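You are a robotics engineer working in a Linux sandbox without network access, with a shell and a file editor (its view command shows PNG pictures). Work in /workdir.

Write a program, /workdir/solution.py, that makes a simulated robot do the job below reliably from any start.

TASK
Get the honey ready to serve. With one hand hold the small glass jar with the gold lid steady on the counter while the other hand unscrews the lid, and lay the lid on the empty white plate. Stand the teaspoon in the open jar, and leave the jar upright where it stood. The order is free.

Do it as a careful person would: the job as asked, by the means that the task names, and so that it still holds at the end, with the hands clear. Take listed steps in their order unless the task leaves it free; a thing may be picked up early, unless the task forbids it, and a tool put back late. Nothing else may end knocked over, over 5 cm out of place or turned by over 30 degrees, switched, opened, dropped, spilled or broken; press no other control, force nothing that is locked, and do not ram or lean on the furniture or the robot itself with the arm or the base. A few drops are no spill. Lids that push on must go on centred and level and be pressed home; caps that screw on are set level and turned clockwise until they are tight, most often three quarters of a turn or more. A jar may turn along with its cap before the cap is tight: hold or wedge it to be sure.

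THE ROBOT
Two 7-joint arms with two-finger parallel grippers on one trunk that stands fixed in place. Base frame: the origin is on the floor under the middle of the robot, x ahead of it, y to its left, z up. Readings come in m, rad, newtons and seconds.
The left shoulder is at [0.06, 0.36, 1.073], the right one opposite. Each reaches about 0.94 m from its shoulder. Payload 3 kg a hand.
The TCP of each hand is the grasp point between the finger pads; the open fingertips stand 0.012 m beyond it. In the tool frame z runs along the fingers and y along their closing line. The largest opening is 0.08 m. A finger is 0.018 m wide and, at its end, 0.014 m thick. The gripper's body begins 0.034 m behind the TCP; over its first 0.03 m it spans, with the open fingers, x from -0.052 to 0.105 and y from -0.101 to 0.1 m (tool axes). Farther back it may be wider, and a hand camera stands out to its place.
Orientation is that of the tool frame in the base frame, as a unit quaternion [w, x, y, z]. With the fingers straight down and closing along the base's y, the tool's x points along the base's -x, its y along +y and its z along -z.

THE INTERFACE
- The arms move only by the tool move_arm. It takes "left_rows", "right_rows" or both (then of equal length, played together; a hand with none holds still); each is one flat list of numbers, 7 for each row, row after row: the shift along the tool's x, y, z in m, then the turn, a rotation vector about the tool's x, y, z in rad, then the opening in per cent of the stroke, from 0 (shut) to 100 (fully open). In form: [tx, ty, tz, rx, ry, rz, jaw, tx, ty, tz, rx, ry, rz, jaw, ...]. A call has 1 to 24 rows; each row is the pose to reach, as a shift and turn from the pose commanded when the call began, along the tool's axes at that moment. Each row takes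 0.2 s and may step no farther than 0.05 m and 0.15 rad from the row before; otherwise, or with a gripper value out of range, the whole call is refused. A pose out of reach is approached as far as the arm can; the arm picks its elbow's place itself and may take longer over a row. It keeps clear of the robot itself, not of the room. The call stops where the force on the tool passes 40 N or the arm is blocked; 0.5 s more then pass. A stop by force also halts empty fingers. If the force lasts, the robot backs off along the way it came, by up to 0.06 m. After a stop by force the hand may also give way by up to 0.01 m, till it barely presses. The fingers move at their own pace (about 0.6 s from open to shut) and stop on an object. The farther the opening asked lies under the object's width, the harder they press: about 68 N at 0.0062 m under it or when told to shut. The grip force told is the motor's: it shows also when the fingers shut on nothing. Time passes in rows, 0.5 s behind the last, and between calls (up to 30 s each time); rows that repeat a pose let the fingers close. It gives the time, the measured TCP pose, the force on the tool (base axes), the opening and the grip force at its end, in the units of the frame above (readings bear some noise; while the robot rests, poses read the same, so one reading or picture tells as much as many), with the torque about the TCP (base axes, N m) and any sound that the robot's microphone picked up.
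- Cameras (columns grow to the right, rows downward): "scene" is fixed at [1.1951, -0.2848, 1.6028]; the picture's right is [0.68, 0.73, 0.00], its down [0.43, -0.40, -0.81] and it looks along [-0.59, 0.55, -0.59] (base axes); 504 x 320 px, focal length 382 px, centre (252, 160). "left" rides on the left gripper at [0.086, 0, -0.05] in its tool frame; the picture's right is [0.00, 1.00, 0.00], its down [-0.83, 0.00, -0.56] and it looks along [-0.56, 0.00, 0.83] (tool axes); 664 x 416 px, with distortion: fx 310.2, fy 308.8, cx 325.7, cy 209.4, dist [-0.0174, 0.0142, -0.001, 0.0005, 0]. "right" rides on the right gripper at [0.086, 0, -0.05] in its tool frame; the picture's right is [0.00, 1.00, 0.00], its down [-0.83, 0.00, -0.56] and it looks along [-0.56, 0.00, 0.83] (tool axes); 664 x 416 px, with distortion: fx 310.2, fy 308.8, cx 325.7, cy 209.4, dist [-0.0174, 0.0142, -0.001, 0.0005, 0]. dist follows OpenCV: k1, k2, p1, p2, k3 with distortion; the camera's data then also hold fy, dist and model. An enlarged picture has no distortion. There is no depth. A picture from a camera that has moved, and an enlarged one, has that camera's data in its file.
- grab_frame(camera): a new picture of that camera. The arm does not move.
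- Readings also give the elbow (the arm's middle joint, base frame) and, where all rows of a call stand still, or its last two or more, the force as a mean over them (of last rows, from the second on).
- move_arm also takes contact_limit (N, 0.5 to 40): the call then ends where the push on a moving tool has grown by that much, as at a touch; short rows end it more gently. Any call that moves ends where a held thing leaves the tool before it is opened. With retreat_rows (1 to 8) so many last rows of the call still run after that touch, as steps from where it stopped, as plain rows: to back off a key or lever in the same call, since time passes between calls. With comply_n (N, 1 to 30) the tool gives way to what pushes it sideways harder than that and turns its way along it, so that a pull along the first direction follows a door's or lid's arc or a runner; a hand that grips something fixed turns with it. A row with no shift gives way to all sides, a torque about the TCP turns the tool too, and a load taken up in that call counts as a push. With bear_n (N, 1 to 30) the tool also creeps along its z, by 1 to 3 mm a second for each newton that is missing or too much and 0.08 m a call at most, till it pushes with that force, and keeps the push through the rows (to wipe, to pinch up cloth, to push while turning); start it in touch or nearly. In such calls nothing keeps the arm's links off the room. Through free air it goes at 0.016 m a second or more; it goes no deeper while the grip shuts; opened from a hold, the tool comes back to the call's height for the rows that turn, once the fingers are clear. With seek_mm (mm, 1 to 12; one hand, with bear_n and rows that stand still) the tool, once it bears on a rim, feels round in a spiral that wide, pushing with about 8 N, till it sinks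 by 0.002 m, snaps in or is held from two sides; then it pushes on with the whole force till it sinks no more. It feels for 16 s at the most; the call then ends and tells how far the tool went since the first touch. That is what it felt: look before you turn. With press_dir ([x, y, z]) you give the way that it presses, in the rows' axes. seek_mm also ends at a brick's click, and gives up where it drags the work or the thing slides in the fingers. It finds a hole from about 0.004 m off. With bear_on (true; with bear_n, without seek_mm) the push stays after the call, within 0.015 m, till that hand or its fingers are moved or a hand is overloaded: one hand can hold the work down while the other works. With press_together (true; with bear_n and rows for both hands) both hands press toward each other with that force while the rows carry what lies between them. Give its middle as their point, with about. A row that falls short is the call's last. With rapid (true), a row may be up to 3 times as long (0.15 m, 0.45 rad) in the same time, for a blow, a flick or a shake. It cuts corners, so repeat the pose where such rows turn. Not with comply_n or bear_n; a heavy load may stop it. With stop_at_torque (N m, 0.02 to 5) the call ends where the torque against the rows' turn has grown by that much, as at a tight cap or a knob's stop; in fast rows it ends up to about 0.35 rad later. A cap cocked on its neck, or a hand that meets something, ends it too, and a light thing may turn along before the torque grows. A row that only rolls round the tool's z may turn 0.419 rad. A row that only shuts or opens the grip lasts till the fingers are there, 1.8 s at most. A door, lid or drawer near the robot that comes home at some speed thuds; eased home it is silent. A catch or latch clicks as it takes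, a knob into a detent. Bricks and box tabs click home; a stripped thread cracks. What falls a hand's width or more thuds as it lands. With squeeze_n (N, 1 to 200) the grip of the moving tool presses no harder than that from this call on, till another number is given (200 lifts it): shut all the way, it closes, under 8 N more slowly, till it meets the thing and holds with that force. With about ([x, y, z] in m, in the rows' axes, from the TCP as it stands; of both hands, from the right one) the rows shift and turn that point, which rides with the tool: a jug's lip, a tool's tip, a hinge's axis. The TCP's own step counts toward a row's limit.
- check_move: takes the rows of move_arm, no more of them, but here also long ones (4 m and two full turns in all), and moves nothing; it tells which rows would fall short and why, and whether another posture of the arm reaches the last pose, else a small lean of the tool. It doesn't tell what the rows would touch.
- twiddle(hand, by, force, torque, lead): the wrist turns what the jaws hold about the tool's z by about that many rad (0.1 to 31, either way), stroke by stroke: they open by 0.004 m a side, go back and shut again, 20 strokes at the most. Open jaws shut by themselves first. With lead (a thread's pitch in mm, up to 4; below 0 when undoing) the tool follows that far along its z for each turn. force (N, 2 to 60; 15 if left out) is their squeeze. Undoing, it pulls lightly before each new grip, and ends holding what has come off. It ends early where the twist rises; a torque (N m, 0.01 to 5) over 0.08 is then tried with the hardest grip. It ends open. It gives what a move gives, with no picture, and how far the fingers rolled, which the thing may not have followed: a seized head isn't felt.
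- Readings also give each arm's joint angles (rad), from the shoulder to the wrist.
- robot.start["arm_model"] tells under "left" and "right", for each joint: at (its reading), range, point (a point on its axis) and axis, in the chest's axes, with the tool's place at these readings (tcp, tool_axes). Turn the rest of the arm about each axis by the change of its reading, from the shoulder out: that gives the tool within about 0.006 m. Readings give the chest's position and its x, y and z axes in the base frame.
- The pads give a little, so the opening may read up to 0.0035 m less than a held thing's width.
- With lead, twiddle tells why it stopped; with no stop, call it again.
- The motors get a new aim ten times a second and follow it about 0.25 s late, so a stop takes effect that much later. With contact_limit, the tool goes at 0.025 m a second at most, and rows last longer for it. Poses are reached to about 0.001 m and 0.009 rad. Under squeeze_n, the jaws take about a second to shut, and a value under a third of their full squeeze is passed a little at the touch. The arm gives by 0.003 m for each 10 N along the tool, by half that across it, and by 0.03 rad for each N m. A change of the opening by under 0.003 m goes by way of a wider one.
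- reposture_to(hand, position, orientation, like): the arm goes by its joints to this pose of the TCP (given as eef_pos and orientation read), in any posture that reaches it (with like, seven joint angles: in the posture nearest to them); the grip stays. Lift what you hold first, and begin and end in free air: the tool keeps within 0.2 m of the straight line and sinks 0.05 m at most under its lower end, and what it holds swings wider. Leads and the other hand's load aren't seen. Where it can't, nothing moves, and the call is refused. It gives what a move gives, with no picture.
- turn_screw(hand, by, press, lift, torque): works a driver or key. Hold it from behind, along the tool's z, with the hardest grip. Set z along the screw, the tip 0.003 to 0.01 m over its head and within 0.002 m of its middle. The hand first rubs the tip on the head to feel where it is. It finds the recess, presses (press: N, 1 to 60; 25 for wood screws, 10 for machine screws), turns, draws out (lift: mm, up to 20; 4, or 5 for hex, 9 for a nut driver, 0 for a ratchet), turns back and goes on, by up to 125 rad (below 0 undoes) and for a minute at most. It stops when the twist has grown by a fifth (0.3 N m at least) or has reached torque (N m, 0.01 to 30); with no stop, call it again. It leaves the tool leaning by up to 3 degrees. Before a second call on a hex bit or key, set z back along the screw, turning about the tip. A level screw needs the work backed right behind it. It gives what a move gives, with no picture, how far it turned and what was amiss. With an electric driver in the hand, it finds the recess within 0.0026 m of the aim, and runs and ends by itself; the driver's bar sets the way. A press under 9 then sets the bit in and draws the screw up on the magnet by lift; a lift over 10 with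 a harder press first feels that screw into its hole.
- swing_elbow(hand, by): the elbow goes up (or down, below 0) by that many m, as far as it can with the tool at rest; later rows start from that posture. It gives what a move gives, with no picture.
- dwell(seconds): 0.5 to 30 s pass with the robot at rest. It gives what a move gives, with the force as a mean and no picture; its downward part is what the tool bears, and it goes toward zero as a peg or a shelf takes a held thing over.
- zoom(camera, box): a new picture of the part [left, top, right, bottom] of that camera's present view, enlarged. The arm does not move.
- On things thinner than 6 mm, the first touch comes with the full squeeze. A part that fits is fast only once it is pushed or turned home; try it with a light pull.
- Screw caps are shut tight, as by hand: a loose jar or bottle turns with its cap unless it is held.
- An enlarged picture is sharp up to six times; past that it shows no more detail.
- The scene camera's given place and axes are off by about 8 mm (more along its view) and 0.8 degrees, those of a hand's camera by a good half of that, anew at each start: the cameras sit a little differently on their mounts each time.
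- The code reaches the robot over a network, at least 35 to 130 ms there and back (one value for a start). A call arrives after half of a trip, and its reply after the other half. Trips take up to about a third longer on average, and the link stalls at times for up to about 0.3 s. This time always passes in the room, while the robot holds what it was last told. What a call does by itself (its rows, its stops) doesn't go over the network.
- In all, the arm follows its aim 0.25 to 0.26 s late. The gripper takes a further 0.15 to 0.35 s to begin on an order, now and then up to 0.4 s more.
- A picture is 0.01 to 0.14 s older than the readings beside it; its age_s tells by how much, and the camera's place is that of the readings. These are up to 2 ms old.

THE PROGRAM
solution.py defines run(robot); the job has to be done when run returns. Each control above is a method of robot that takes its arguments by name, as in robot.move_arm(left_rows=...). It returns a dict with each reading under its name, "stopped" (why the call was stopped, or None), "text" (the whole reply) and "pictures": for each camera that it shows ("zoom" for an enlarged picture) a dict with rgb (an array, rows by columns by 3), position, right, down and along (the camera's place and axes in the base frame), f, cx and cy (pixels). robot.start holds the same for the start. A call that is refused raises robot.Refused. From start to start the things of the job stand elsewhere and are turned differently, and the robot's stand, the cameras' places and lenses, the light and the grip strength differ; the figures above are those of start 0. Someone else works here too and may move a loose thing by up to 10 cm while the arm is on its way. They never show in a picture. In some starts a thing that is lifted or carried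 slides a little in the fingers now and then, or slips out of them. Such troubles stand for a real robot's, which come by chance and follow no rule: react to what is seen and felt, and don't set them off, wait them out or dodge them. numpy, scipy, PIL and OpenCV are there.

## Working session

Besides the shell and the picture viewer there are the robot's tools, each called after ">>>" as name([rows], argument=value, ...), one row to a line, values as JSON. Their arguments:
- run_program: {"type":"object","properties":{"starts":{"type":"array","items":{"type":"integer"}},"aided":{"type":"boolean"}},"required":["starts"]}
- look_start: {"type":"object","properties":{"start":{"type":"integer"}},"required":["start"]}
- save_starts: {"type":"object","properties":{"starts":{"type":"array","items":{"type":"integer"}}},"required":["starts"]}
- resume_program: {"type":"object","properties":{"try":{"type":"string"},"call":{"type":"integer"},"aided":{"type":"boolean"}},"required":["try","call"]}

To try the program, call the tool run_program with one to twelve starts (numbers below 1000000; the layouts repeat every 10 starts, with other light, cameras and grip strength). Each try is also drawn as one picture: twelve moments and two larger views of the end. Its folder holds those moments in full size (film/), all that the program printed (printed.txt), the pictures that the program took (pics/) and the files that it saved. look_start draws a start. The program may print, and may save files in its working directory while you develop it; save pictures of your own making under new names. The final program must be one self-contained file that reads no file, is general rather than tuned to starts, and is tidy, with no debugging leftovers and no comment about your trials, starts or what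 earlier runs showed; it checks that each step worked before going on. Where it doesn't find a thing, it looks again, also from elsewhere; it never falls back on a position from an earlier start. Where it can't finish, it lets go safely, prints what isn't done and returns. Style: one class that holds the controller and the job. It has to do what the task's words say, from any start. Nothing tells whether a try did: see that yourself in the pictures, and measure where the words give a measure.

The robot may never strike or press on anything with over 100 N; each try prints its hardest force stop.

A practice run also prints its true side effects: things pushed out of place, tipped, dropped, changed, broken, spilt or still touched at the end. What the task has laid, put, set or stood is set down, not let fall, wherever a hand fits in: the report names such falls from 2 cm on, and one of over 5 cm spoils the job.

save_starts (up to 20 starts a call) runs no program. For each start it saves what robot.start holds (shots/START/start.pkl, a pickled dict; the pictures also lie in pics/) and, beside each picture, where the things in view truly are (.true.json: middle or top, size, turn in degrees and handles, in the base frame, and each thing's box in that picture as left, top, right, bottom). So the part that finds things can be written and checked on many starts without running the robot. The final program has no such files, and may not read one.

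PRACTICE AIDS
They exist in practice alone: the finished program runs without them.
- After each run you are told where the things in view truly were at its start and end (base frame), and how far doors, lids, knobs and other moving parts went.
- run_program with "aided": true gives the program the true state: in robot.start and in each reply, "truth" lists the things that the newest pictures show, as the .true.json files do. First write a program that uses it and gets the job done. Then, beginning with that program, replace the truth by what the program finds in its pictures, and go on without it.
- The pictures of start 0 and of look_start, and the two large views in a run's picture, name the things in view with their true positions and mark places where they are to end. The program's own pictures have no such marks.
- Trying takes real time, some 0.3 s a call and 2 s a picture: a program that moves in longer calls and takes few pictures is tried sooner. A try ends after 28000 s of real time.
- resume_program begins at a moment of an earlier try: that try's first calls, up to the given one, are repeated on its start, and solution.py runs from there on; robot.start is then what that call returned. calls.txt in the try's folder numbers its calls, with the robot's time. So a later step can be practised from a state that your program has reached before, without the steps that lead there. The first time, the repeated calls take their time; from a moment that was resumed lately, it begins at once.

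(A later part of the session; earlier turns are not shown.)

```bash
cd /workdir && grep -n "==\|SETBACK\|find_\|held_tip" runs/068_start209/log.txt | cut -c1-200 | sed -n 1,140p; for s in 200 47 54 201 203 205 206 208; do grep -h "held_tip\|find_mouth" runs/068_start$s/log.txt | cut -c1-170; echo; done
```

```text
4:[0 0s] == survey [] 
5:[9 5s] == tour [] 
20:[38 43s]     find_lid 12 -> [0.924  0.0792] score [ 0.89 -1.    0.63] err mm [-1.  -0.8]
21:[38 43s]     find_plate 12 -> [0.87  0.436] score 0.86 err mm [-1. -0.]
22:[38 43s]     find_spoon 12 -> [  0.724   0.092 288.   ] score 2.24 err mm [ 1. -2.]
23:[38 43s] == open_jar [] 
24:[38 43s] == carry_jar [] 
27:[40 63s] == take_jar ['left', np.int64(-60)] 
30:[44 68s]     find_lid 1 -> [0.9252 0.0792] score [0.93 0.62] err mm [ 0.2 -0.8]
32:[47 71s]     find_lid 1 -> [0.926  0.0776] score [0.92 0.52] err mm [ 1.  -2.4]
48:[56 102s] == locate [] ['jar']
54:[63 113s]     find_lid 1 -> [ 0.6879 -0.1179] score [0.91 0.7 ] err mm [-1.1  0.1]
55:[63 113s] == open_jar [] 
56:[63 113s] == take_jar ['right', np.int64(90)] 
58:[66 117s]     find_lid 1 -> [ 0.6883 -0.1187] score [0.92 0.6 ] err mm [-0.7 -0.7]
60:[69 120s]     find_lid 1 -> [ 0.6883 -0.1175] score [0.88 0.5 ] err mm [-0.7  0.5]
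67:[76 133s]     find_lid 1 -> [ 0.6891 -0.1179] score [0.92 0.72] err mm [ 0.1 -0.9]
70:[78 137s] == unscrew ['left', np.float64(252.5), np.float64(287.5)] 
116:[112 207s] == lay_lid [] 
123:[117 213s]     find_plate 1 -> [0.872 0.436] score 0.89 err mm [ 1. -0.]
133:[123 226s] == release_jar [] 
137:[126 232s] == locate [] ['lid', 'jar']
139:[129 235s]     find_mouth 1 -> [ 0.6886 -0.1178] score [0.67 0.15] err mm [-0.4 -0.8]
140:[129 235s] == locate [] ['lid']
144:[134 244s]     find_lid 1 -> [0.8698 0.4363] score [0.91 0.68] err mm [-0.2  0.3]
145:[134 244s] == fetch_spoon [] 
146:[134 244s] == pick_spoon ['left', (25, True, 0)] 
152:[141 258s]     find_spoon 1 -> [  0.724   0.092 287.   ] score 3.16 err mm [ 1. -2.]
160:[147 275s] == lift_spoon ['left'] 
163:[148 277s] == stand_spoon [] 
170:[151 284s] == post_watcher ['right', np.int64(-75)] 
174:[154 290s] == aim_spoon ['left', np.int64(-75)] 
175:[156 292s]     find_mouth 1 -> [ 0.688  -0.1177] score [0.37 0.1 ] err mm [-1.  -0.7]
180:[160 296s]     held_tip expected (59.7, 0.1149) found (61.0, 0.1148) true centre (54.9, 0.0447) y -0.0 score 0.95
192:[167 313s] == locate [] ['spoon']
193:[167 313s] == found_at_jar ['spoon'] 
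198:[174 322s]     find_mouth 1 -> [ 0.6888 -0.1176] score [0.66 0.15] err mm [-0.2 -0.6]
200:[174 322s] == return_jar [] 
201:[174 322s] == carry_jar [] 
204:[176 327s] == take_jar ['left', np.int64(-60)] 
208:[181 334s]     find_mouth 1 -> [ 0.6896 -0.1182] score [0.41 0.09] err mm [ 0.6 -1.2]
210:[184 338s]     find_mouth 1 -> None score [0.33 0.22] err mm None
211:[184 338s] SETBACK take_jar the jar is not to be seen where it was
212:[184 338s] SETBACK carry_jar the jar is not to be seen where it was
213:[184 338s] SETBACK return_jar the jar is not to be seen where it was
214:[184 338s] == recover [] 
217:[186 342s] == locate [] ['jar']
223:[193 353s]     find_mouth 1 -> [ 0.689  -0.1181] score [0.64 0.15] err mm [-0.  -1.1]
224:[193 353s] == return_jar [] 
225:[193 353s] == carry_jar [] 
228:[195 358s] == take_jar ['left', np.int64(-60)] 
232:[200 364s]     find_mouth 1 -> [ 0.6898 -0.118 ] score [0.42 0.09] err mm [ 0.8 -1. ]
234:[203 368s]     find_mouth 1 -> None score [0.33 0.23] err mm None
235:[203 368s] SETBACK take_jar the jar is not to be seen where it was
236:[203 368s] SETBACK carry_jar the jar is not to be seen where it was
237:[203 368s] SETBACK return_jar the jar is not to be seen where it was
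238:[203 368s] == recover [] 
241:[205 372s] == locate [] ['jar']
247:[212 383s]     find_mouth 1 -> [ 0.6885 -0.1179] score [0.65 0.15] err mm [-0.5 -0.9]
248:[212 383s] == return_jar [] 
249:[212 383s] == carry_jar [] 
252:[214 388s] == take_jar ['left', np.int64(-60)] 
256:[219 395s]     find_mouth 1 -> [ 0.69   -0.1178] score [0.41 0.09] err mm [ 1.  -0.8]
258:[222 398s]     find_mouth 1 -> None score [0.32 0.23] err mm None
259:[222 398s] SETBACK take_jar the jar is not to be seen where it was
260:[222 398s] SETBACK carry_jar the jar is not to be seen where it was
261:[222 398s] SETBACK return_jar the jar is not to be seen where it was
262:[222 398s] == recover [] 
265:[224 403s] == locate [] ['jar']
271:[231 414s]     find_mouth 1 -> [ 0.6887 -0.1177] score [0.64 0.15] err mm [-0.3 -0.7]
272:[231 414s] == return_jar [] 
273:[231 414s] == carry_jar [] 
276:[233 419s] == take_jar ['left', np.int64(-60)] 
280:[238 427s]     find_mouth 1 -> [ 0.6895 -0.1183] score [0.42 0.09] err mm [ 0.5 -1.3]
282:[241 430s]     find_mouth 1 -> None score [0.33 0.23] err mm None
283:[241 430s] SETBACK take_jar the jar is not to be seen where it was
284:[241 430s] SETBACK carry_jar the jar is not to be seen where it was
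285:[241 430s] SETBACK return_jar the jar is not to be seen where it was
286:[241 430s] == recover [] 
289:[243 434s] == locate [] ['jar']
295:[250 445s]     find_mouth 1 -> [ 0.6889 -0.1175] score [0.63 0.14] err mm [-0.1 -0.5]
296:[250 445s] == return_jar [] 
297:[250 445s] == carry_jar [] 
300:[252 450s] == take_jar ['left', np.int64(-60)] 
304:[257 457s]     find_mouth 1 -> [ 0.6897 -0.1181] score [0.41 0.09] err mm [ 0.7 -1.1]
306:[260 460s]     find_mouth 1 -> None score [0.33 0.21] err mm None
307:[260 460s] SETBACK take_jar the jar is not to be seen where it was
308:[260 460s] SETBACK carry_jar the jar is not to be seen where it was
309:[260 460s] SETBACK return_jar the jar is not to be seen where it was
310:[260 460s] == recover [] 
313:[262 464s] == locate [] ['jar']
319:[269 475s]     find_mouth 1 -> [ 0.6884 -0.1173] score [0.64 0.15] err mm [-0.6 -0.3]
320:[269 475s] == return_jar [] 
321:[269 475s] == carry_jar [] 
324:[271 480s] == take_jar ['left', np.int64(-60)] 
328:[276 486s]     find_mouth 1 -> [ 0.6899 -0.1179] score [0.41 0.09] err mm [ 0.9 -0.9]
330:[279 490s]     find_mouth 1 -> None score [0.33 0.22] err mm None
331:[279 490s] SETBACK take_jar the jar is not to be seen where it was
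332:[279 490s] SETBACK carry_jar the jar is not to be seen where it was
333:[279 490s] SETBACK return_jar the jar is not to be seen where it was
334:[279 490s] == recover [] 
337:[281 494s] == locate [] ['jar']
343:[288 505s]     find_mouth 1 -> [ 0.6886 -0.1171] score [0.64 0.15] err mm [-0.4 -0.1]
344:[288 505s] == return_jar [] 
345:[288 505s] == carry_jar [] 
348:[290 510s] == take_jar ['left', np.int64(-60)] 
352:[295 517s]     find_mouth 1 -> [ 0.6901 -0.1177] score [0.4  0.09] err mm [ 1.1 -0.7]
354:[298 521s]     find_mouth 1 -> None score [0.32 0.22] err mm None
355:[298 521s] SETBACK take_jar the jar is not to be seen where it was
356:[298 521s] SETBACK carry_jar the jar is not to be seen where it was
357:[298 521s] SETBACK return_jar the jar is not to be seen where it was
358:[298 521s] == recover [] 
361:[300 525s] == locate [] ['jar']
367:[307 536s]     find_mouth 1 -> [ 0.6888 -0.1176] score [0.64 0.15] err mm [-0.2 -0.6]
368:[307 536s] == return_jar [] 
369:[307 536s] == carry_jar [] 
372:[309 541s] == take_jar ['left', np.int64(-60)] 
376:[314 548s]     find_mouth 1 -> [ 0.6896 -0.1182] score [0.41 0.09] err mm [ 0.6 -1.2]
378:[317 552s]     find_mouth 1 -> None score [0.33 0.21] err mm None
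379:[317 552s] SETBACK take_jar the jar is not to be seen where it was
380:[317 552s] SETBACK carry_jar the jar is not to be seen where it was
381:[317 552s] SETBACK return_jar the jar is not to be seen where it was
382:[317 552s] == recover [] 
385:[319 556s] == locate [] ['jar']
391:[326 568s]     find_mouth 1 -> [ 0.689  -0.1174] score [0.64 0.15] err mm [-0.  -0.4]
392:[326 568s] == return_jar [] 
393:[326 568s] == carry_jar [] 
396:[328 572s] == take_jar ['left', np.int64(-60)] 
400:[333 580s]     find_mouth 1 -> [ 0.6898 -0.118 ] score [0.41 0.09] err mm [ 0.8 -1. ]
402:[336 583s]     find_mouth 1 -> None score [0.33 0.21] err mm None
403:[336 583s] SETBACK take_jar the jar is not to be seen where it was
404:[336 583s] SETBACK carry_jar the jar is not to be seen where it was
405:[336 583s] SETBACK return_jar the jar is not to be seen where it was
406:[336 583s] == recover [] 
409:[338 587s] == locate [] ['jar']
415:[345 598s]     find_mouth 1 -> [ 0.6885 -0.1172] score [0.64 0.15] err mm [-0.5 -0.2]
416:[345 598s] == return_jar [] 
417:[345 598s] == carry_jar [] 
420:[347 603s] == take_jar ['left', np.int64(-60)] 
424:[352 609s]     find_mouth 1 -> [ 0.69   -0.1178] score [0.4  0.09] err mm [ 1.  -0.8]
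[105 188s]     find_mouth 1 -> [0.5876 0.1895] score [0.67 0.18] err mm [-0.4 -0.5]
[127 228s]     find_mouth 1 -> [0.5877 0.1896] score [0.36 0.14] err mm [-0.3 -0.4]
[131 233s]     held_tip expected (59.7, 0.1149) found (60.0, 0.1149) true centre (53.3, 0.0434) y -0.0004 score 0.99
[148 262s]     find_mouth 1 -> [0.5878 0.1897] score [0.63 0.18] err mm [-0.2 -0.3]
[151 264s]     find_mouth 1 -> [0.5872 0.1898] score [0.63 0.18] err mm [-0.8 -0.2]

[91 158s]     find_mouth 1 -> [ 0.6157 -0.0001] score [0.69 0.15] err mm [-0.3 -0.1]
[116 203s]     find_mouth 1 -> [ 0.6186 -0.    ] score [0.39 0.12] err mm [ 2.6 -0. ]
[120 207s]     held_tip expected (75.3, 0.1156) found (73.5, 0.1158) true centre (68.9, 0.0469) y 0.0004 score 0.98
[136 234s]     find_mouth 1 -> [0.6166 0.0001] score [0.63 0.14] err mm [0.6 0.1]
[142 244s]     find_mouth 1 -> [0.6167 0.0002] score [0.67 0.15] err mm [0.7 0.2]

[91 158s]     find_mouth 1 -> [ 0.5752 -0.0266] score [0.62 0.16] err mm [-0.8 -0.6]
[118 211s]     find_mouth 1 -> [ 0.5767 -0.0265] score [0.4  0.15] err mm [ 0.7 -0.5]
[122 215s]     held_tip expected (75.3, 0.1156) found (74.4, 0.1157) true centre (68.0, 0.0414) y 0.0002 score 0.91
[138 243s]     find_mouth 1 -> [ 0.5761 -0.0264] score [0.61 0.17] err mm [ 0.1 -0.4]
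[141 246s]     find_mouth 1 -> [ 0.5755 -0.0263] score [0.61 0.16] err mm [-0.5 -0.3]

[144 262s]     find_mouth 1 -> [0.6617 0.0793] score [0.71 0.15] err mm [ 0.7 -0.7]
[167 308s]     find_mouth 1 -> [0.6625 0.0794] score [0.33 0.09] err mm [ 1.5 -0.6]
[171 312s]     held_tip expected (59.7, 0.1149) found (61.0, 0.1148) true centre (50.4, 0.0373) y -0.0004 score 0.86
[186 342s]     find_mouth 1 -> [0.6619 0.0795] score [0.65 0.09] err mm [ 0.9 -0.5]
[192 351s]     find_mouth 1 -> [0.662  0.0796] score [0.4  0.13] err mm [ 1.  -0.4]
[195 355s]     find_mouth 1 -> [0.6621 0.079 ] score [0.34 0.11] err mm [ 1.1 -1. ]
[208 387s]     find_mouth 1 -> [0.8078 0.2549] score [0.65 0.11] err mm [ 0.8 -0.1]
[211 390s]     find_mouth 1 -> [0.8079 0.255 ] score [0.65 0.11] err mm [0.9 0. ]

[92 168s]     find_mouth 1 -> [0.6023 0.0023] score [0.71 0.16] err mm [0.3 0.3]
[116 212s]     find_mouth 1 -> [0.6038 0.0017] score [0.37 0.11] err mm [ 1.8 -0.3]
[120 217s]     held_tip expected (59.7, 0.1149) found (45.5, 0.1161) true centre (36.3, 0.0379) y -0.0003 score 0.81
[123 219s]     held_tip expected (45.5, 0.1161) found (45.3, 0.1161) true centre (36.2, 0.0379) y -0.0004 score 0.88
[138 248s]     find_mouth 1 -> [0.6025 0.0018] score [0.66 0.16] err mm [-0.5 -0.2]
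[141 250s]     find_mouth 1 -> [0.6026 0.0019] score [0.65 0.16] err mm [-0.4 -0.1]

[93 166s]     find_mouth 1 -> [0.6113 0.1839] score [0.67 0.18] err mm [-0.7 -0.1]
[114 209s]     find_mouth 1 -> [0.6121 0.184 ] score [0.32 0.14] err mm [ 0.1 -0. ]
[118 214s]     held_tip expected (59.7, 0.1149) found (59.0, 0.115) true centre (51.1, 0.0408) y -0.0006 score 0.97
[133 241s]     find_mouth 1 -> [0.6122 0.1848] score [0.57 0.2 ] err mm [0.2 0.8]
[136 244s]     find_mouth 1 -> [0.6116 0.1849] score [0.57 0.2 ] err mm [-0.4  0.9]

[92 157s]     find_mouth 1 -> [ 0.5704 -0.1647] score [0.62 0.19] err mm [ 0.4 -0.7]
[116 199s]     find_mouth 1 -> [ 0.5705 -0.1646] score [0.31 0.14] err mm [ 0.5 -0.6]
[120 203s]     held_tip expected (75.3, 0.1156) found (77.4, 0.1154) true centre (72.6, 0.0478) y 0.0002 score 0.98
[137 231s]     find_mouth 1 -> [ 0.5706 -0.1638] score [0.57 0.18] err mm [0.6 0.2]
[140 234s]     find_mouth 1 -> [ 0.57   -0.1644] score [0.57 0.17] err mm [-0.  -0.4]

[94 170s]     find_mouth 1 -> [0.7294 0.2447] score [0.7 0.1] err mm [-1.6 -0.3]
[116 210s]     find_mouth 1 -> [0.7302 0.2448] score [0.38 0.09] err mm [-0.8 -0.2]
[120 215s]     held_tip expected (59.7, 0.1149) found (61.0, 0.1148) true centre (53.1, 0.0456) y -0.0003 score 0.93
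[133 239s]     find_mouth 1 -> [0.7296 0.2449] score [0.67 0.1 ] err mm [-1.4 -0.1]
[136 241s]     find_mouth 1 -> [0.7297 0.245 ] score [0.68 0.1 ] err mm [-1.3 -0. ]
```

```bash
cd /workdir && cat src/35_find.py src/40_track.py
```

```text
    # ------------------------------------------------------ finding things

    @staticmethod
    def offsets(cell, reach):
        """The x and y of a square stencil's cells from its middle."""
        steps = np.arange(-round(reach / cell), round(reach / cell) + 1) * cell
        return np.meshgrid(steps, steps)

    @staticmethod
    def blur(image, sigma):
        return cv2.GaussianBlur(image, (0, 0), sigma)

    @staticmethod
    def mean_under(image, seen, stencil, share=0.6):
        """Mean of what is seen under the stencil at each cell; NaN where less than that share is seen."""
        stencil, seen = (stencil / stencil.sum()).astype(np.float32), seen.astype(np.float32)
        cover = cv2.filter2D(seen, -1, stencil, borderType=cv2.BORDER_CONSTANT)
        total = cv2.filter2D(image * seen, -1, stencil, borderType=cv2.BORDER_CONSTANT)
        return total / np.where(cover > share, cover, np.nan)

    @staticmethod
    def peak(scores, points):
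        """The highest score and its x and y."""
        scores = np.nan_to_num(scores, nan=-1.0)
        best = np.unravel_index(np.argmax(scores), scores.shape)
        return float(scores[best]), points[best][:2]

    @staticmethod
    def brightness(view):
        return np.log(cv2.cvtColor(view.rgb, cv2.COLOR_RGB2GRAY).astype(np.float32) + 10)

    @staticmethod
    def yellowness(view):
        red, green, blue = cv2.split(np.log(view.rgb.astype(np.float32) + 8))
        tint = green - blue - 0.5 * abs(red - green)
        return np.clip((tint - np.percentile(tint, 30)) / 0.5, 0, 1)

    def window(self, near, reach, cell, height=0.0):
        """A grid round a place, or over the whole area."""
        if near is None:
            return self.grid(AREA_CORNER, AREA_SIZE, cell, height)
        return self.grid(near[:2] - reach, (2 * reach, 2 * reach), cell, height)

    def blend(self, views, points, measure):
        """Mean of measure(view) over the views, the sharper ones counting more, and where any sees well."""
        total, weights, well_seen = 0.0, 1e-9, False
        for view in views:
            values, seen = measure(view)
            coarseness = self.coarseness(view, points)
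            weight = seen * (0.001 / coarseness) ** 3
            total, weights = total + values * weight, weights + weight
            well_seen = well_seen | (seen & (coarseness < 0.003))
        return (total / weights).astype(np.float32), well_seen

    def map_counter(self, views):
        """Note where the counter is bare: only there do views from different places show the same specks."""
        points = self.window(None, 0, 0.002)
        total, squares, weights, weight_squares = np.zeros((4, *points.shape[:2]), np.float32)
        for view in views:
            bright, seen = self.sample(view, self.brightness(view), points)
            seen &= self.blur((bright > np.log(252)).astype(np.float32), 3) < 0.1
            specks = self.blur(bright, 1.5) - self.blur(bright, 4)
            weight = (seen * np.clip(2 - self.coarseness(view, points) / 0.003, 0, 1)).astype(np.float32)
            specks *= weight / np.sqrt(self.blur(specks ** 2, 5) + 0.015 ** 2)
            total, squares = total + specks, squares + specks ** 2
            weights, weight_squares = weights + weight, weight_squares + weight ** 2
        agreement = self.blur(total ** 2 - squares, 7) / (self.blur(weights ** 2 - weight_squares, 7) + 0.1)
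        bare = cv2.resize(agreement, self.bare.shape[::-1], interpolation=cv2.INTER_AREA) > 0.35
        bare = cv2.morphologyEx(bare.astype(np.uint8), cv2.MORPH_OPEN, np.ones((5, 5)))
        self.bare = cv2.morphologyEx(bare, cv2.MORPH_CLOSE, np.ones((5, 5))) > 0
        self.front = np.percentile(self.window(None, 0, MAP_CELL)[self.bare, 0], 1)

    def find_lid(self, views, top, near=None):
        """Middle of the gold lid whose top is that high over the counter, or None."""
        cell = 0.002
        points = self.window(near, 0.2, cell, top - LID_HEIGHT / 2)
        gold, seen = self.blend(views, points, lambda view: self.sample(view, self.yellowness(view), points))
        radius = np.hypot(*self.offsets(cell, 0.06))
        score, middle = self.peak(self.mean_under(gold, seen, radius < LID_RADIUS, 0.45) - 1.5
                                  * self.mean_under(gold, seen, abs(radius - 0.053) < 0.007, 0.3), points)
        self.debug = [score]
        if score < 0.35:
            return None
        cell = 0.0004
        points = self.window(middle, 0.08, cell, top)
        x, y = self.offsets(cell, 0.066)

        def fit(view):
            away = self.eye(view)[0] - self.spot(middle, top)
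            outline = np.minimum.reduce([
                np.hypot(x - away[0] * part, y - away[1] * part) - (LID_RADIUS - 0.0008) * (1 - part)
                for part in np.linspace(0, LID_HEIGHT / (away[2] + LID_HEIGHT), 8)])
            gold, seen = self.sample(view, self.yellowness(view), points)
            edge = (self.mean_under(gold, seen, abs(outline + 0.002) < 0.002, 0.5)
                    - self.mean_under(gold, seen, abs(outline - 0.002) < 0.002, 0.5))
            self.debug.append(self.peak(edge, points)[0])
            return self.peak(edge, points)

        fits = map(fit, sorted(views, key=lambda view: self.coarseness(view, self.spot(middle, top))))
        return next((exact for score, exact in fits if score > 0.3 and np.linalg.norm(exact - middle) < 0.015), None)

    def find_plate(self, views, near=None):
        """Middle of the plain disc with a crisp rim of the plate's size, or None."""
        cell = 0.002
        points = self.window(near, 0.26, cell, PLATE_HEIGHT)

        def speckle(view):
            bright, seen = self.sample(view, self.blur(self.brightness(view), 0.6), points)
            return np.minimum(abs(self.blur(bright, 1.0) - self.blur(bright, 2.5)) / 0.02, 1), seen

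        specks, seen = self.blend(views, points, speckle)
        radius = np.hypot(*self.offsets(cell, 0.14))
        plain = (self.mean_under(specks, seen, abs(radius - 0.125) < 0.015, 0.3)
                 - self.mean_under(specks, seen, radius < 0.08, 0.3))
        score, middle = self.peak(np.where(plain > 0.2, self.rings(views, points, cell, PLATE_RADIUS), 0), points)
        self.debug = score
        return middle if score > 0.55 else None

    def edge_marks(self, view, points, sigma, faint):
        """The lie of edges on a grid, as cosine and sine of twice their normal's angle; faint ones count less."""
        bright, seen = self.sample(view, self.brightness(view), points)
        dy, dx = np.gradient(self.blur(bright, sigma))
        energy = dx * dx + dy * dy + faint ** 2
        return np.array([(dx * dx - dy * dy) / energy, 2 * dx * dy / energy]), seen

    def lengthwise(self, straight, slanted, azimuth):
        """How much such edges run along an azimuth."""
        cos, sin, _ = self.heading(2 * azimuth).astype(np.float32)
        return -cos * straight - sin * slanted

    def rings(self, views, points, cell, radius):
        """For each point of a grid, how much the edges at that distance run round it; half a ring in sight will do."""
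        (straight, slanted), seen = self.blend(views, points, lambda view: self.edge_marks(view, points, 0.7, 0.04))
        x, y = self.offsets(cell, radius + 0.005)
        ring, angle = abs(np.hypot(x, y) - radius) < 0.0022, 2 * np.arctan2(y, x)
        cover, *edges = (cv2.filter2D(np.float32(marks * seen), -1, np.float32(ring * way / ring.sum()),
                                      borderType=cv2.BORDER_CONSTANT)
                         for marks, way in ((1, 1), (straight, np.cos(angle)), (slanted, np.sin(angle))))
        return sum(edges) / np.maximum(cover, 0.5)

    def find_mouth(self, views, near=None):
        """Middle of the open jar, by the rings of its mouth, neck, shoulder and foot, or None."""
        cell = 0.0007 if near is not None else 0.001
        scores = sum(share * self.rings(views, self.window(near, 0.17, cell, height), cell, radius)
                     for height, radius, share in JAR_RINGS)
        points = self.window(near, 0.17, cell)
        score, middle = self.peak(scores, points)
        rival = scores[np.linalg.norm(points[..., :2] - middle, axis=2) > 0.08].max()
        self.debug = score, rival
        return middle if score > max(0.15, 1.6 * rival) else None

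    def spoon_marks(self, view, points):
        """Darkness, glints and the lie of edges on a grid, each against its surroundings."""
        rows, columns = points.shape[:2]
        fine = cv2.resize(points, (2 * columns, 2 * rows), interpolation=cv2.INTER_LINEAR)
        bright, seen = self.sample(view, self.brightness(view), fine)
        dull = cv2.morphologyEx(bright, cv2.MORPH_OPEN, cv2.getStructuringElement(cv2.MORPH_ELLIPSE, (9, 9)))
        dy, dx = np.gradient(self.blur(bright, 0.9))
        energy = self.blur(dx * dx + dy * dy, 2) + 0.015 ** 2
        marks = np.dstack([-dull, np.minimum(bright - dull, 0.5), (dx * dx - dy * dy) / energy, 2 * dx * dy / energy])
        marks = cv2.resize(marks, (columns, rows), interpolation=cv2.INTER_AREA)
        seen = cv2.erode(seen[::2, ::2].astype(np.float32), np.ones((3, 3)))
        marks -= self.blur(marks * seen[..., None], 15) / (self.blur(seen, 15)[..., None] + 1e-6)
        marks[..., 0] = np.clip(marks[..., 0], -0.15, 0.5)
        return np.moveaxis(marks, 2, 0), seen > 0

    def past_jar(self, view):
        """The view without what the jar hides."""
        balls = np.array([self.spot(self.at["jar"], height) for height in (0.02, 0.05, 0.08)])
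        reach = np.minimum(view.reach, self.sight_range(view, balls, np.full(3, JAR_RADIUS + 0.005)))
        return SimpleNamespace(**{**vars(view), "reach": reach})

    def find_spoon(self, views, near=None):
        """The x and y of the lying spoon's middle and the azimuth from its handle to its bowl, or None."""
        cell = 0.002
        points = self.window(near, 0.2, cell, SPOON_HEIGHT / 2)
        points = points[:, (points[0, :, 0] > self.front + 0.01) & (points[0, :, 0] < FARTHEST)]
        (dark, glints, straight, slanted), seen = self.blend(
            views, points, lambda view: self.spoon_marks(self.past_jar(view), points))
        seen &= self.room_at(points) > 0
        x, y = self.offsets(cell, 0.09)
        beliefs = [(place, -0.4) for place in self.false_spoons]
        if "spoon" in self.things:
            beliefs.append((self.at["spoon"], 0.5))

        def fit(azimuth):
            cos, sin, _ = self.heading(azimuth)
            along, across = x * cos + y * sin, abs(y * cos - x * sin)
            oval = np.hypot((along - 0.0485) / 0.0215, across / 0.0145)
            shaft = (along > -SPOON_LENGTH / 2) & (along < 0.024)
            bowl, handle = (self.mean_under(marks, seen, inside, 0.8) - self.mean_under(marks, seen, beside, 0.5)
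                            for marks, inside, beside in (
                                (4 * dark + 12 * glints, oval < 1, abs(oval - 1.6) < 0.3),
                                (3 * dark + 8 * glints + 3 * self.lengthwise(straight, slanted, azimuth),
                                 shaft * np.clip(3 - across / cell, 0, 1), shaft & (abs(across - 0.0125) < 0.0035))))
            scores = np.minimum(bowl, handle) + 0.3 * np.maximum(bowl, handle)
            self.maps[azimuth] = scores.copy(), points
            for place, bonus in beliefs:
                if self.heading(place[2]) @ self.heading(azimuth) > 0.97:
                    scores += bonus * (np.linalg.norm(points[..., :2] - place[:2], axis=2) < 0.02)
            return (*self.peak(scores, points), azimuth)

        self.maps = {}
        rough = max(map(fit, range(0, 360, 6)), key=lambda result: result[0])[2]
        score, middle, azimuth = max(map(fit, rough + np.arange(-4, 5)), key=lambda result: result[0])
        self.debug = score
        return np.append(middle, azimuth) if score > (1.5 if near is None else 2.0) else None

    def spoon_in_jar(self, view):
        """Whether a view from above shows crisp detail inside the jar and a handle that hides part of its rim."""
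        radii = np.arange(0.004, 0.031, 0.0003)
        ways = np.array([self.heading(azimuth) for azimuth in range(-4, 364)])
        points = self.spot(self.at["jar"], JAR_HEIGHT) + ways[:, None] * radii[:, None]
        bright = self.brightness(view)
        detail, _ = self.sample(view, abs(self.blur(bright, 1.2) - self.blur(bright, 2.5)), points[:, radii < 0.019])
        rim, _ = self.sample(view, self.blur(bright, 0.7), points[:, radii > 0.022])
        rings = np.convolve(abs(np.diff(rim, axis=1)).mean(axis=1), np.ones(9), "valid")
        self.debug = np.percentile(detail, 95), np.median(detail), rings.min() / np.median(rings)
        return bool(np.percentile(detail, 95) > 0.03 and rings.min() < 0.45 * np.median(rings))

    def find_held_tip(self, empty, view, pose):
        """The held spoon's tip in the tool frame, or None, by the detail that it adds to a still camera's view."""
        change = self.brightness(view) - self.brightness(empty)
        change = abs(self.blur(change, 0.8) - self.blur(change, 2.5))
        noise = np.percentile(change, 30) * 2
        fingers = pose[0] - np.outer((0, 0.02, 0.04, 0.07), pose[1][:, 2])
        past_fingers = self.sight_range(view, fingers, np.array([0.015, 0.02, 0.035, 0.05])) > 5
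        change = np.clip((self.blur(change, 1.2) - noise) / (0.02 + noise), 0, 1) * past_fingers
        eye = pose[1].T @ (self.eye(view)[0] - pose[0])
        length = np.linalg.norm(self.spoon_in_hand - SPOON_PIVOT)
        back, across = np.meshgrid(np.arange(0, 0.077, 0.002), np.arange(-17, 18) * 0.002, indexing="ij")
        handle, fits = (back > BOWL_LENGTH) & (abs(across) < 0.011), []
        for angle in np.arctan2(*self.spoon_in_hand[::2]) + np.radians(np.arange(-70, 45)):
            way = np.array([np.sin(angle), 0, np.cos(angle)])
            aside = np.cross(way, eye - length * way)
            aside /= np.linalg.norm(aside)
            local = SPOON_PIVOT + (length - back)[..., None] * way + across[..., None] * aside
            strip, _ = self.sample(view, change, pose[0] + local @ pose[1].T)
            bowl, halo, beside = (np.hypot((back - BOWL_LENGTH / 2) / (BOWL_LENGTH / 2 + out),
                                           across / (np.hypot(BOWL_WIDTH / 2 * aside[1], 0.005) + out)) < 1
                                  for out in (0.002, 0.007, 0.015))
            stands_out = strip[bowl].mean() - strip[beside & ~halo & ~handle].mean()
            goes_on = (strip * handle).max(axis=1)[handle.any(axis=1)].mean()
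            fits.append((stands_out * goes_on, SPOON_PIVOT + length * way))
        score, tip = max(fits, key=lambda fit: fit[0])
        self.debug = score
        self.maps = change
        return tip if score > 0.3 else None

    def find(self, name, views, near=None):
        if name == "jar":
            return self.find_mouth(views, near) if self.jar_open else self.find_lid(views, LID_TOP, near)
        if name == "lid":
            return self.find_lid(views, LID_HEIGHT + PLATE_WELL / 2, near)
        return self.find_plate(views, near) if name == "plate" else self.find_spoon(views, near)

    # ------------------------------------------------------- keeping track

    def note(self, name, place, margin=0.04):
        """Remember where a thing is, and its bulk as upright cylinders; the counter round it counts as free."""
        self.at[name] = place
        self.unsure.pop(name, None)
        radius, top = BULK[name]
        middles = [place] if name != "spoon" else [place[:2] + along * self.heading(place[2])[:2]
                                                   for along in np.linspace(-0.056, 0.056, 5)]
        self.things[name] = [(*middle, radius, self.counter + top) for middle in middles]
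        if name == "jar" and self.spoon_stands:
            self.things[name].append((*place, 0.045, self.counter + SPOON_LENGTH + 0.005))
        cells = self.window(None, 0, MAP_CELL)[..., :2]
        for middle in middles:
            self.bare |= np.linalg.norm(cells - middle, axis=2) < radius + margin
        free = (self.bare | (cells[..., 0] < self.front + 0.04)).astype(np.uint8)
        self.room = cv2.distanceTransform(free, cv2.DIST_L2, 5) * MAP_CELL

    def apart(self, name, place):
        return np.linalg.norm(self.at[name][:2] - place[:2])

    def room_for(self, name, places):
        """Level gap from each of these places to the other things and the clutter."""
        spots = np.array([self.spot(place) for place in places])
        posts = [post for other, thing in self.things.items() if other != name for post in thing]
        return np.minimum(self.gap_to_posts(spots[:, None], np.zeros(1), posts), self.room_at(spots))

    def free_spots(self, name, near, wanted_gap):
        """Free places on the counter: those near `near`, with room all round and clear of the edge first."""
        spots = self.grid((self.front + 0.08, -0.36), (0.85 - self.front - 0.08, 0.76), 0.04).reshape(-1, 3)[:, :2]
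        gaps = self.room_for(name, spots)
        costs = (np.linalg.norm(spots - near[:2], axis=1) - 2 * np.minimum(gaps, wanted_gap)
                 - 1.5 * np.minimum(spots[:, 0] - self.front, wanted_gap))
        return [spots[n] for n in np.argsort(costs) if gaps[n] > 0.09]

    def free_hands(self):
        return [hand for hand in HANDS if not self.held[hand]]

    def holder_of(self, name):
        return next((hand for hand in HANDS if self.held[hand] == name), None)

    def tour(self, stray=0.0):
        """Views of the whole counter within reach, from places up to `stray` off the usual ones."""
        views = []
        for hand in self.free_hands():
            if not self.held[OTHER[hand]]:
                self.park(OTHER[hand])
            for x, y, azimuth, pitch, camera_up in TOUR:
                place = self.spot((x, y * SIDE[hand]) + self.rng.uniform(-stray, stray, 2), 0.31)
                choice = self.choose(hand, [[(place, self.aim(azimuth * SIDE[hand], pitch, camera_up))]])
                if choice is not None:
                    self.travel(hand, choice[1][0])
                    views.append(self.look(hand))
        return views

    @staticmethod
    def viewpoint(target, tool, distance):
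        """The pose with these tool axes from which the hand's camera has the target in the middle."""
        dip = np.radians(CAMERA_DIP)
        return target - tool @ (CAMERA_AT + distance * np.array([-np.sin(dip), 0, np.cos(dip)])), tool

    def look_at(self, place):
        """A list with a view of a place, as straight from above as a free hand can take it."""
        hands = sorted(self.free_hands(), key=lambda hand: -SIDE[hand] * place[1])
        for pitch, hand in itertools.product((90 - CAMERA_DIP, 40, 22), hands):
            in_the_way = len(hands) == 2 and np.linalg.norm(self.pose(OTHER[hand])[0][:2] - place) < 0.4
            paths = [[self.viewpoint(self.spot(place), self.aim(azimuth, pitch), 0.32)]
                     for azimuth in range(-150, 181, 30)]
            choice = self.choose(hand, paths, seeds=6, other=False if in_the_way else None)
            if choice is not None:
                if in_the_way:
                    self.park(OTHER[hand])
                self.travel(hand, choice[1][0])
                return [self.look(hand)]
        return []

    def sight(self, name, view):
        """Take a last look at a thing; the step is off if the thing isn't where it was."""
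        before = self.at[name]
        found = self.find(name, [view], before)
        if found is None:
            self.unsure[name] = before[:2]
            raise Setback(f"the {name} is not to be seen where it was")
        self.note(name, found)
        if self.apart(name, before) > 0.015 or name == "spoon" and np.cos(np.radians(found[2] - before[2])) < 0.97:
            raise Setback(f"the {name} is not where it was")

    def found_at_jar(self, name):
        """Look whether the lid is on the jar or the spoon in it, and note that."""
        views = self.look_at(self.at["jar"])
        if not views:
            raise Setback("no camera can look down on the jar")
        if name == "lid":
            self.jar_open = self.find_lid(views, LID_TOP, self.at["jar"]) is None
            return not self.jar_open
        closer = self.look_closer(views[0], self.spot(self.at["jar"], JAR_HEIGHT), 0.12)
        self.sight("jar", views[0])
        self.spoon_stands = self.spoon_in_jar(closer)
        self.note("jar", self.at["jar"])
        return self.spoon_stands

    def searches(self, name, near):
        """Ever more views in which to look for a thing, and where in them: first round where it was."""
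        views = []
        if name == "plate" and near is not None:
            views.append(self.look_from_afar(near))
            yield views, near
        for shift in ((0, 0), (0.09, 0.08), (0.06, -0.12), (-0.07, 0.02)) if near is not None else ():
            views += self.look_at(near + shift)
            if views:
                yield views, near
        yield views + self.tour(stray=0.05) + [self.look_from_afar(AREA_MIDDLE, 0.8)], None

    def locate(self):
        """Find a thing whose place is unsure."""
        name = next(name for name in BULK if name in self.unsure)
        near = self.unsure[name]
        if name in ("lid", "spoon") and near is not None and self.apart("jar", near) < 0.1:
            if self.jar_open and self.found_at_jar(name):
                del self.unsure[name]
                return
        for views, place in self.searches(name, near):
            found = self.find(name, views, place)
            if found is not None:
                return self.note(name, found)
        raise Setback(f"the {name} is not to be seen")

    def survey(self):
        """Calibrate the cameras, map the counter and find the things."""
        views = [self.look(camera) for camera in CAMERAS] + [self.look_from_afar(AREA_MIDDLE, 0.6)]
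        self.calibrate(views)
        views += self.tour()
        self.calibrate(views)
        self.map_counter(views)
        self.unsure = dict.fromkeys(("jar", "plate", "spoon"))
        self.surveyed = True
        for name in list(self.unsure):
            found = self.find(name, views)
            if found is None:
                return
            self.note(name, found, margin=0.04 + BULK[name][1])

    def inspect(self):
        self.unsure.update({name: self.at[name] for name in ("jar", "plate", "lid")})
        self.inspected = True
```

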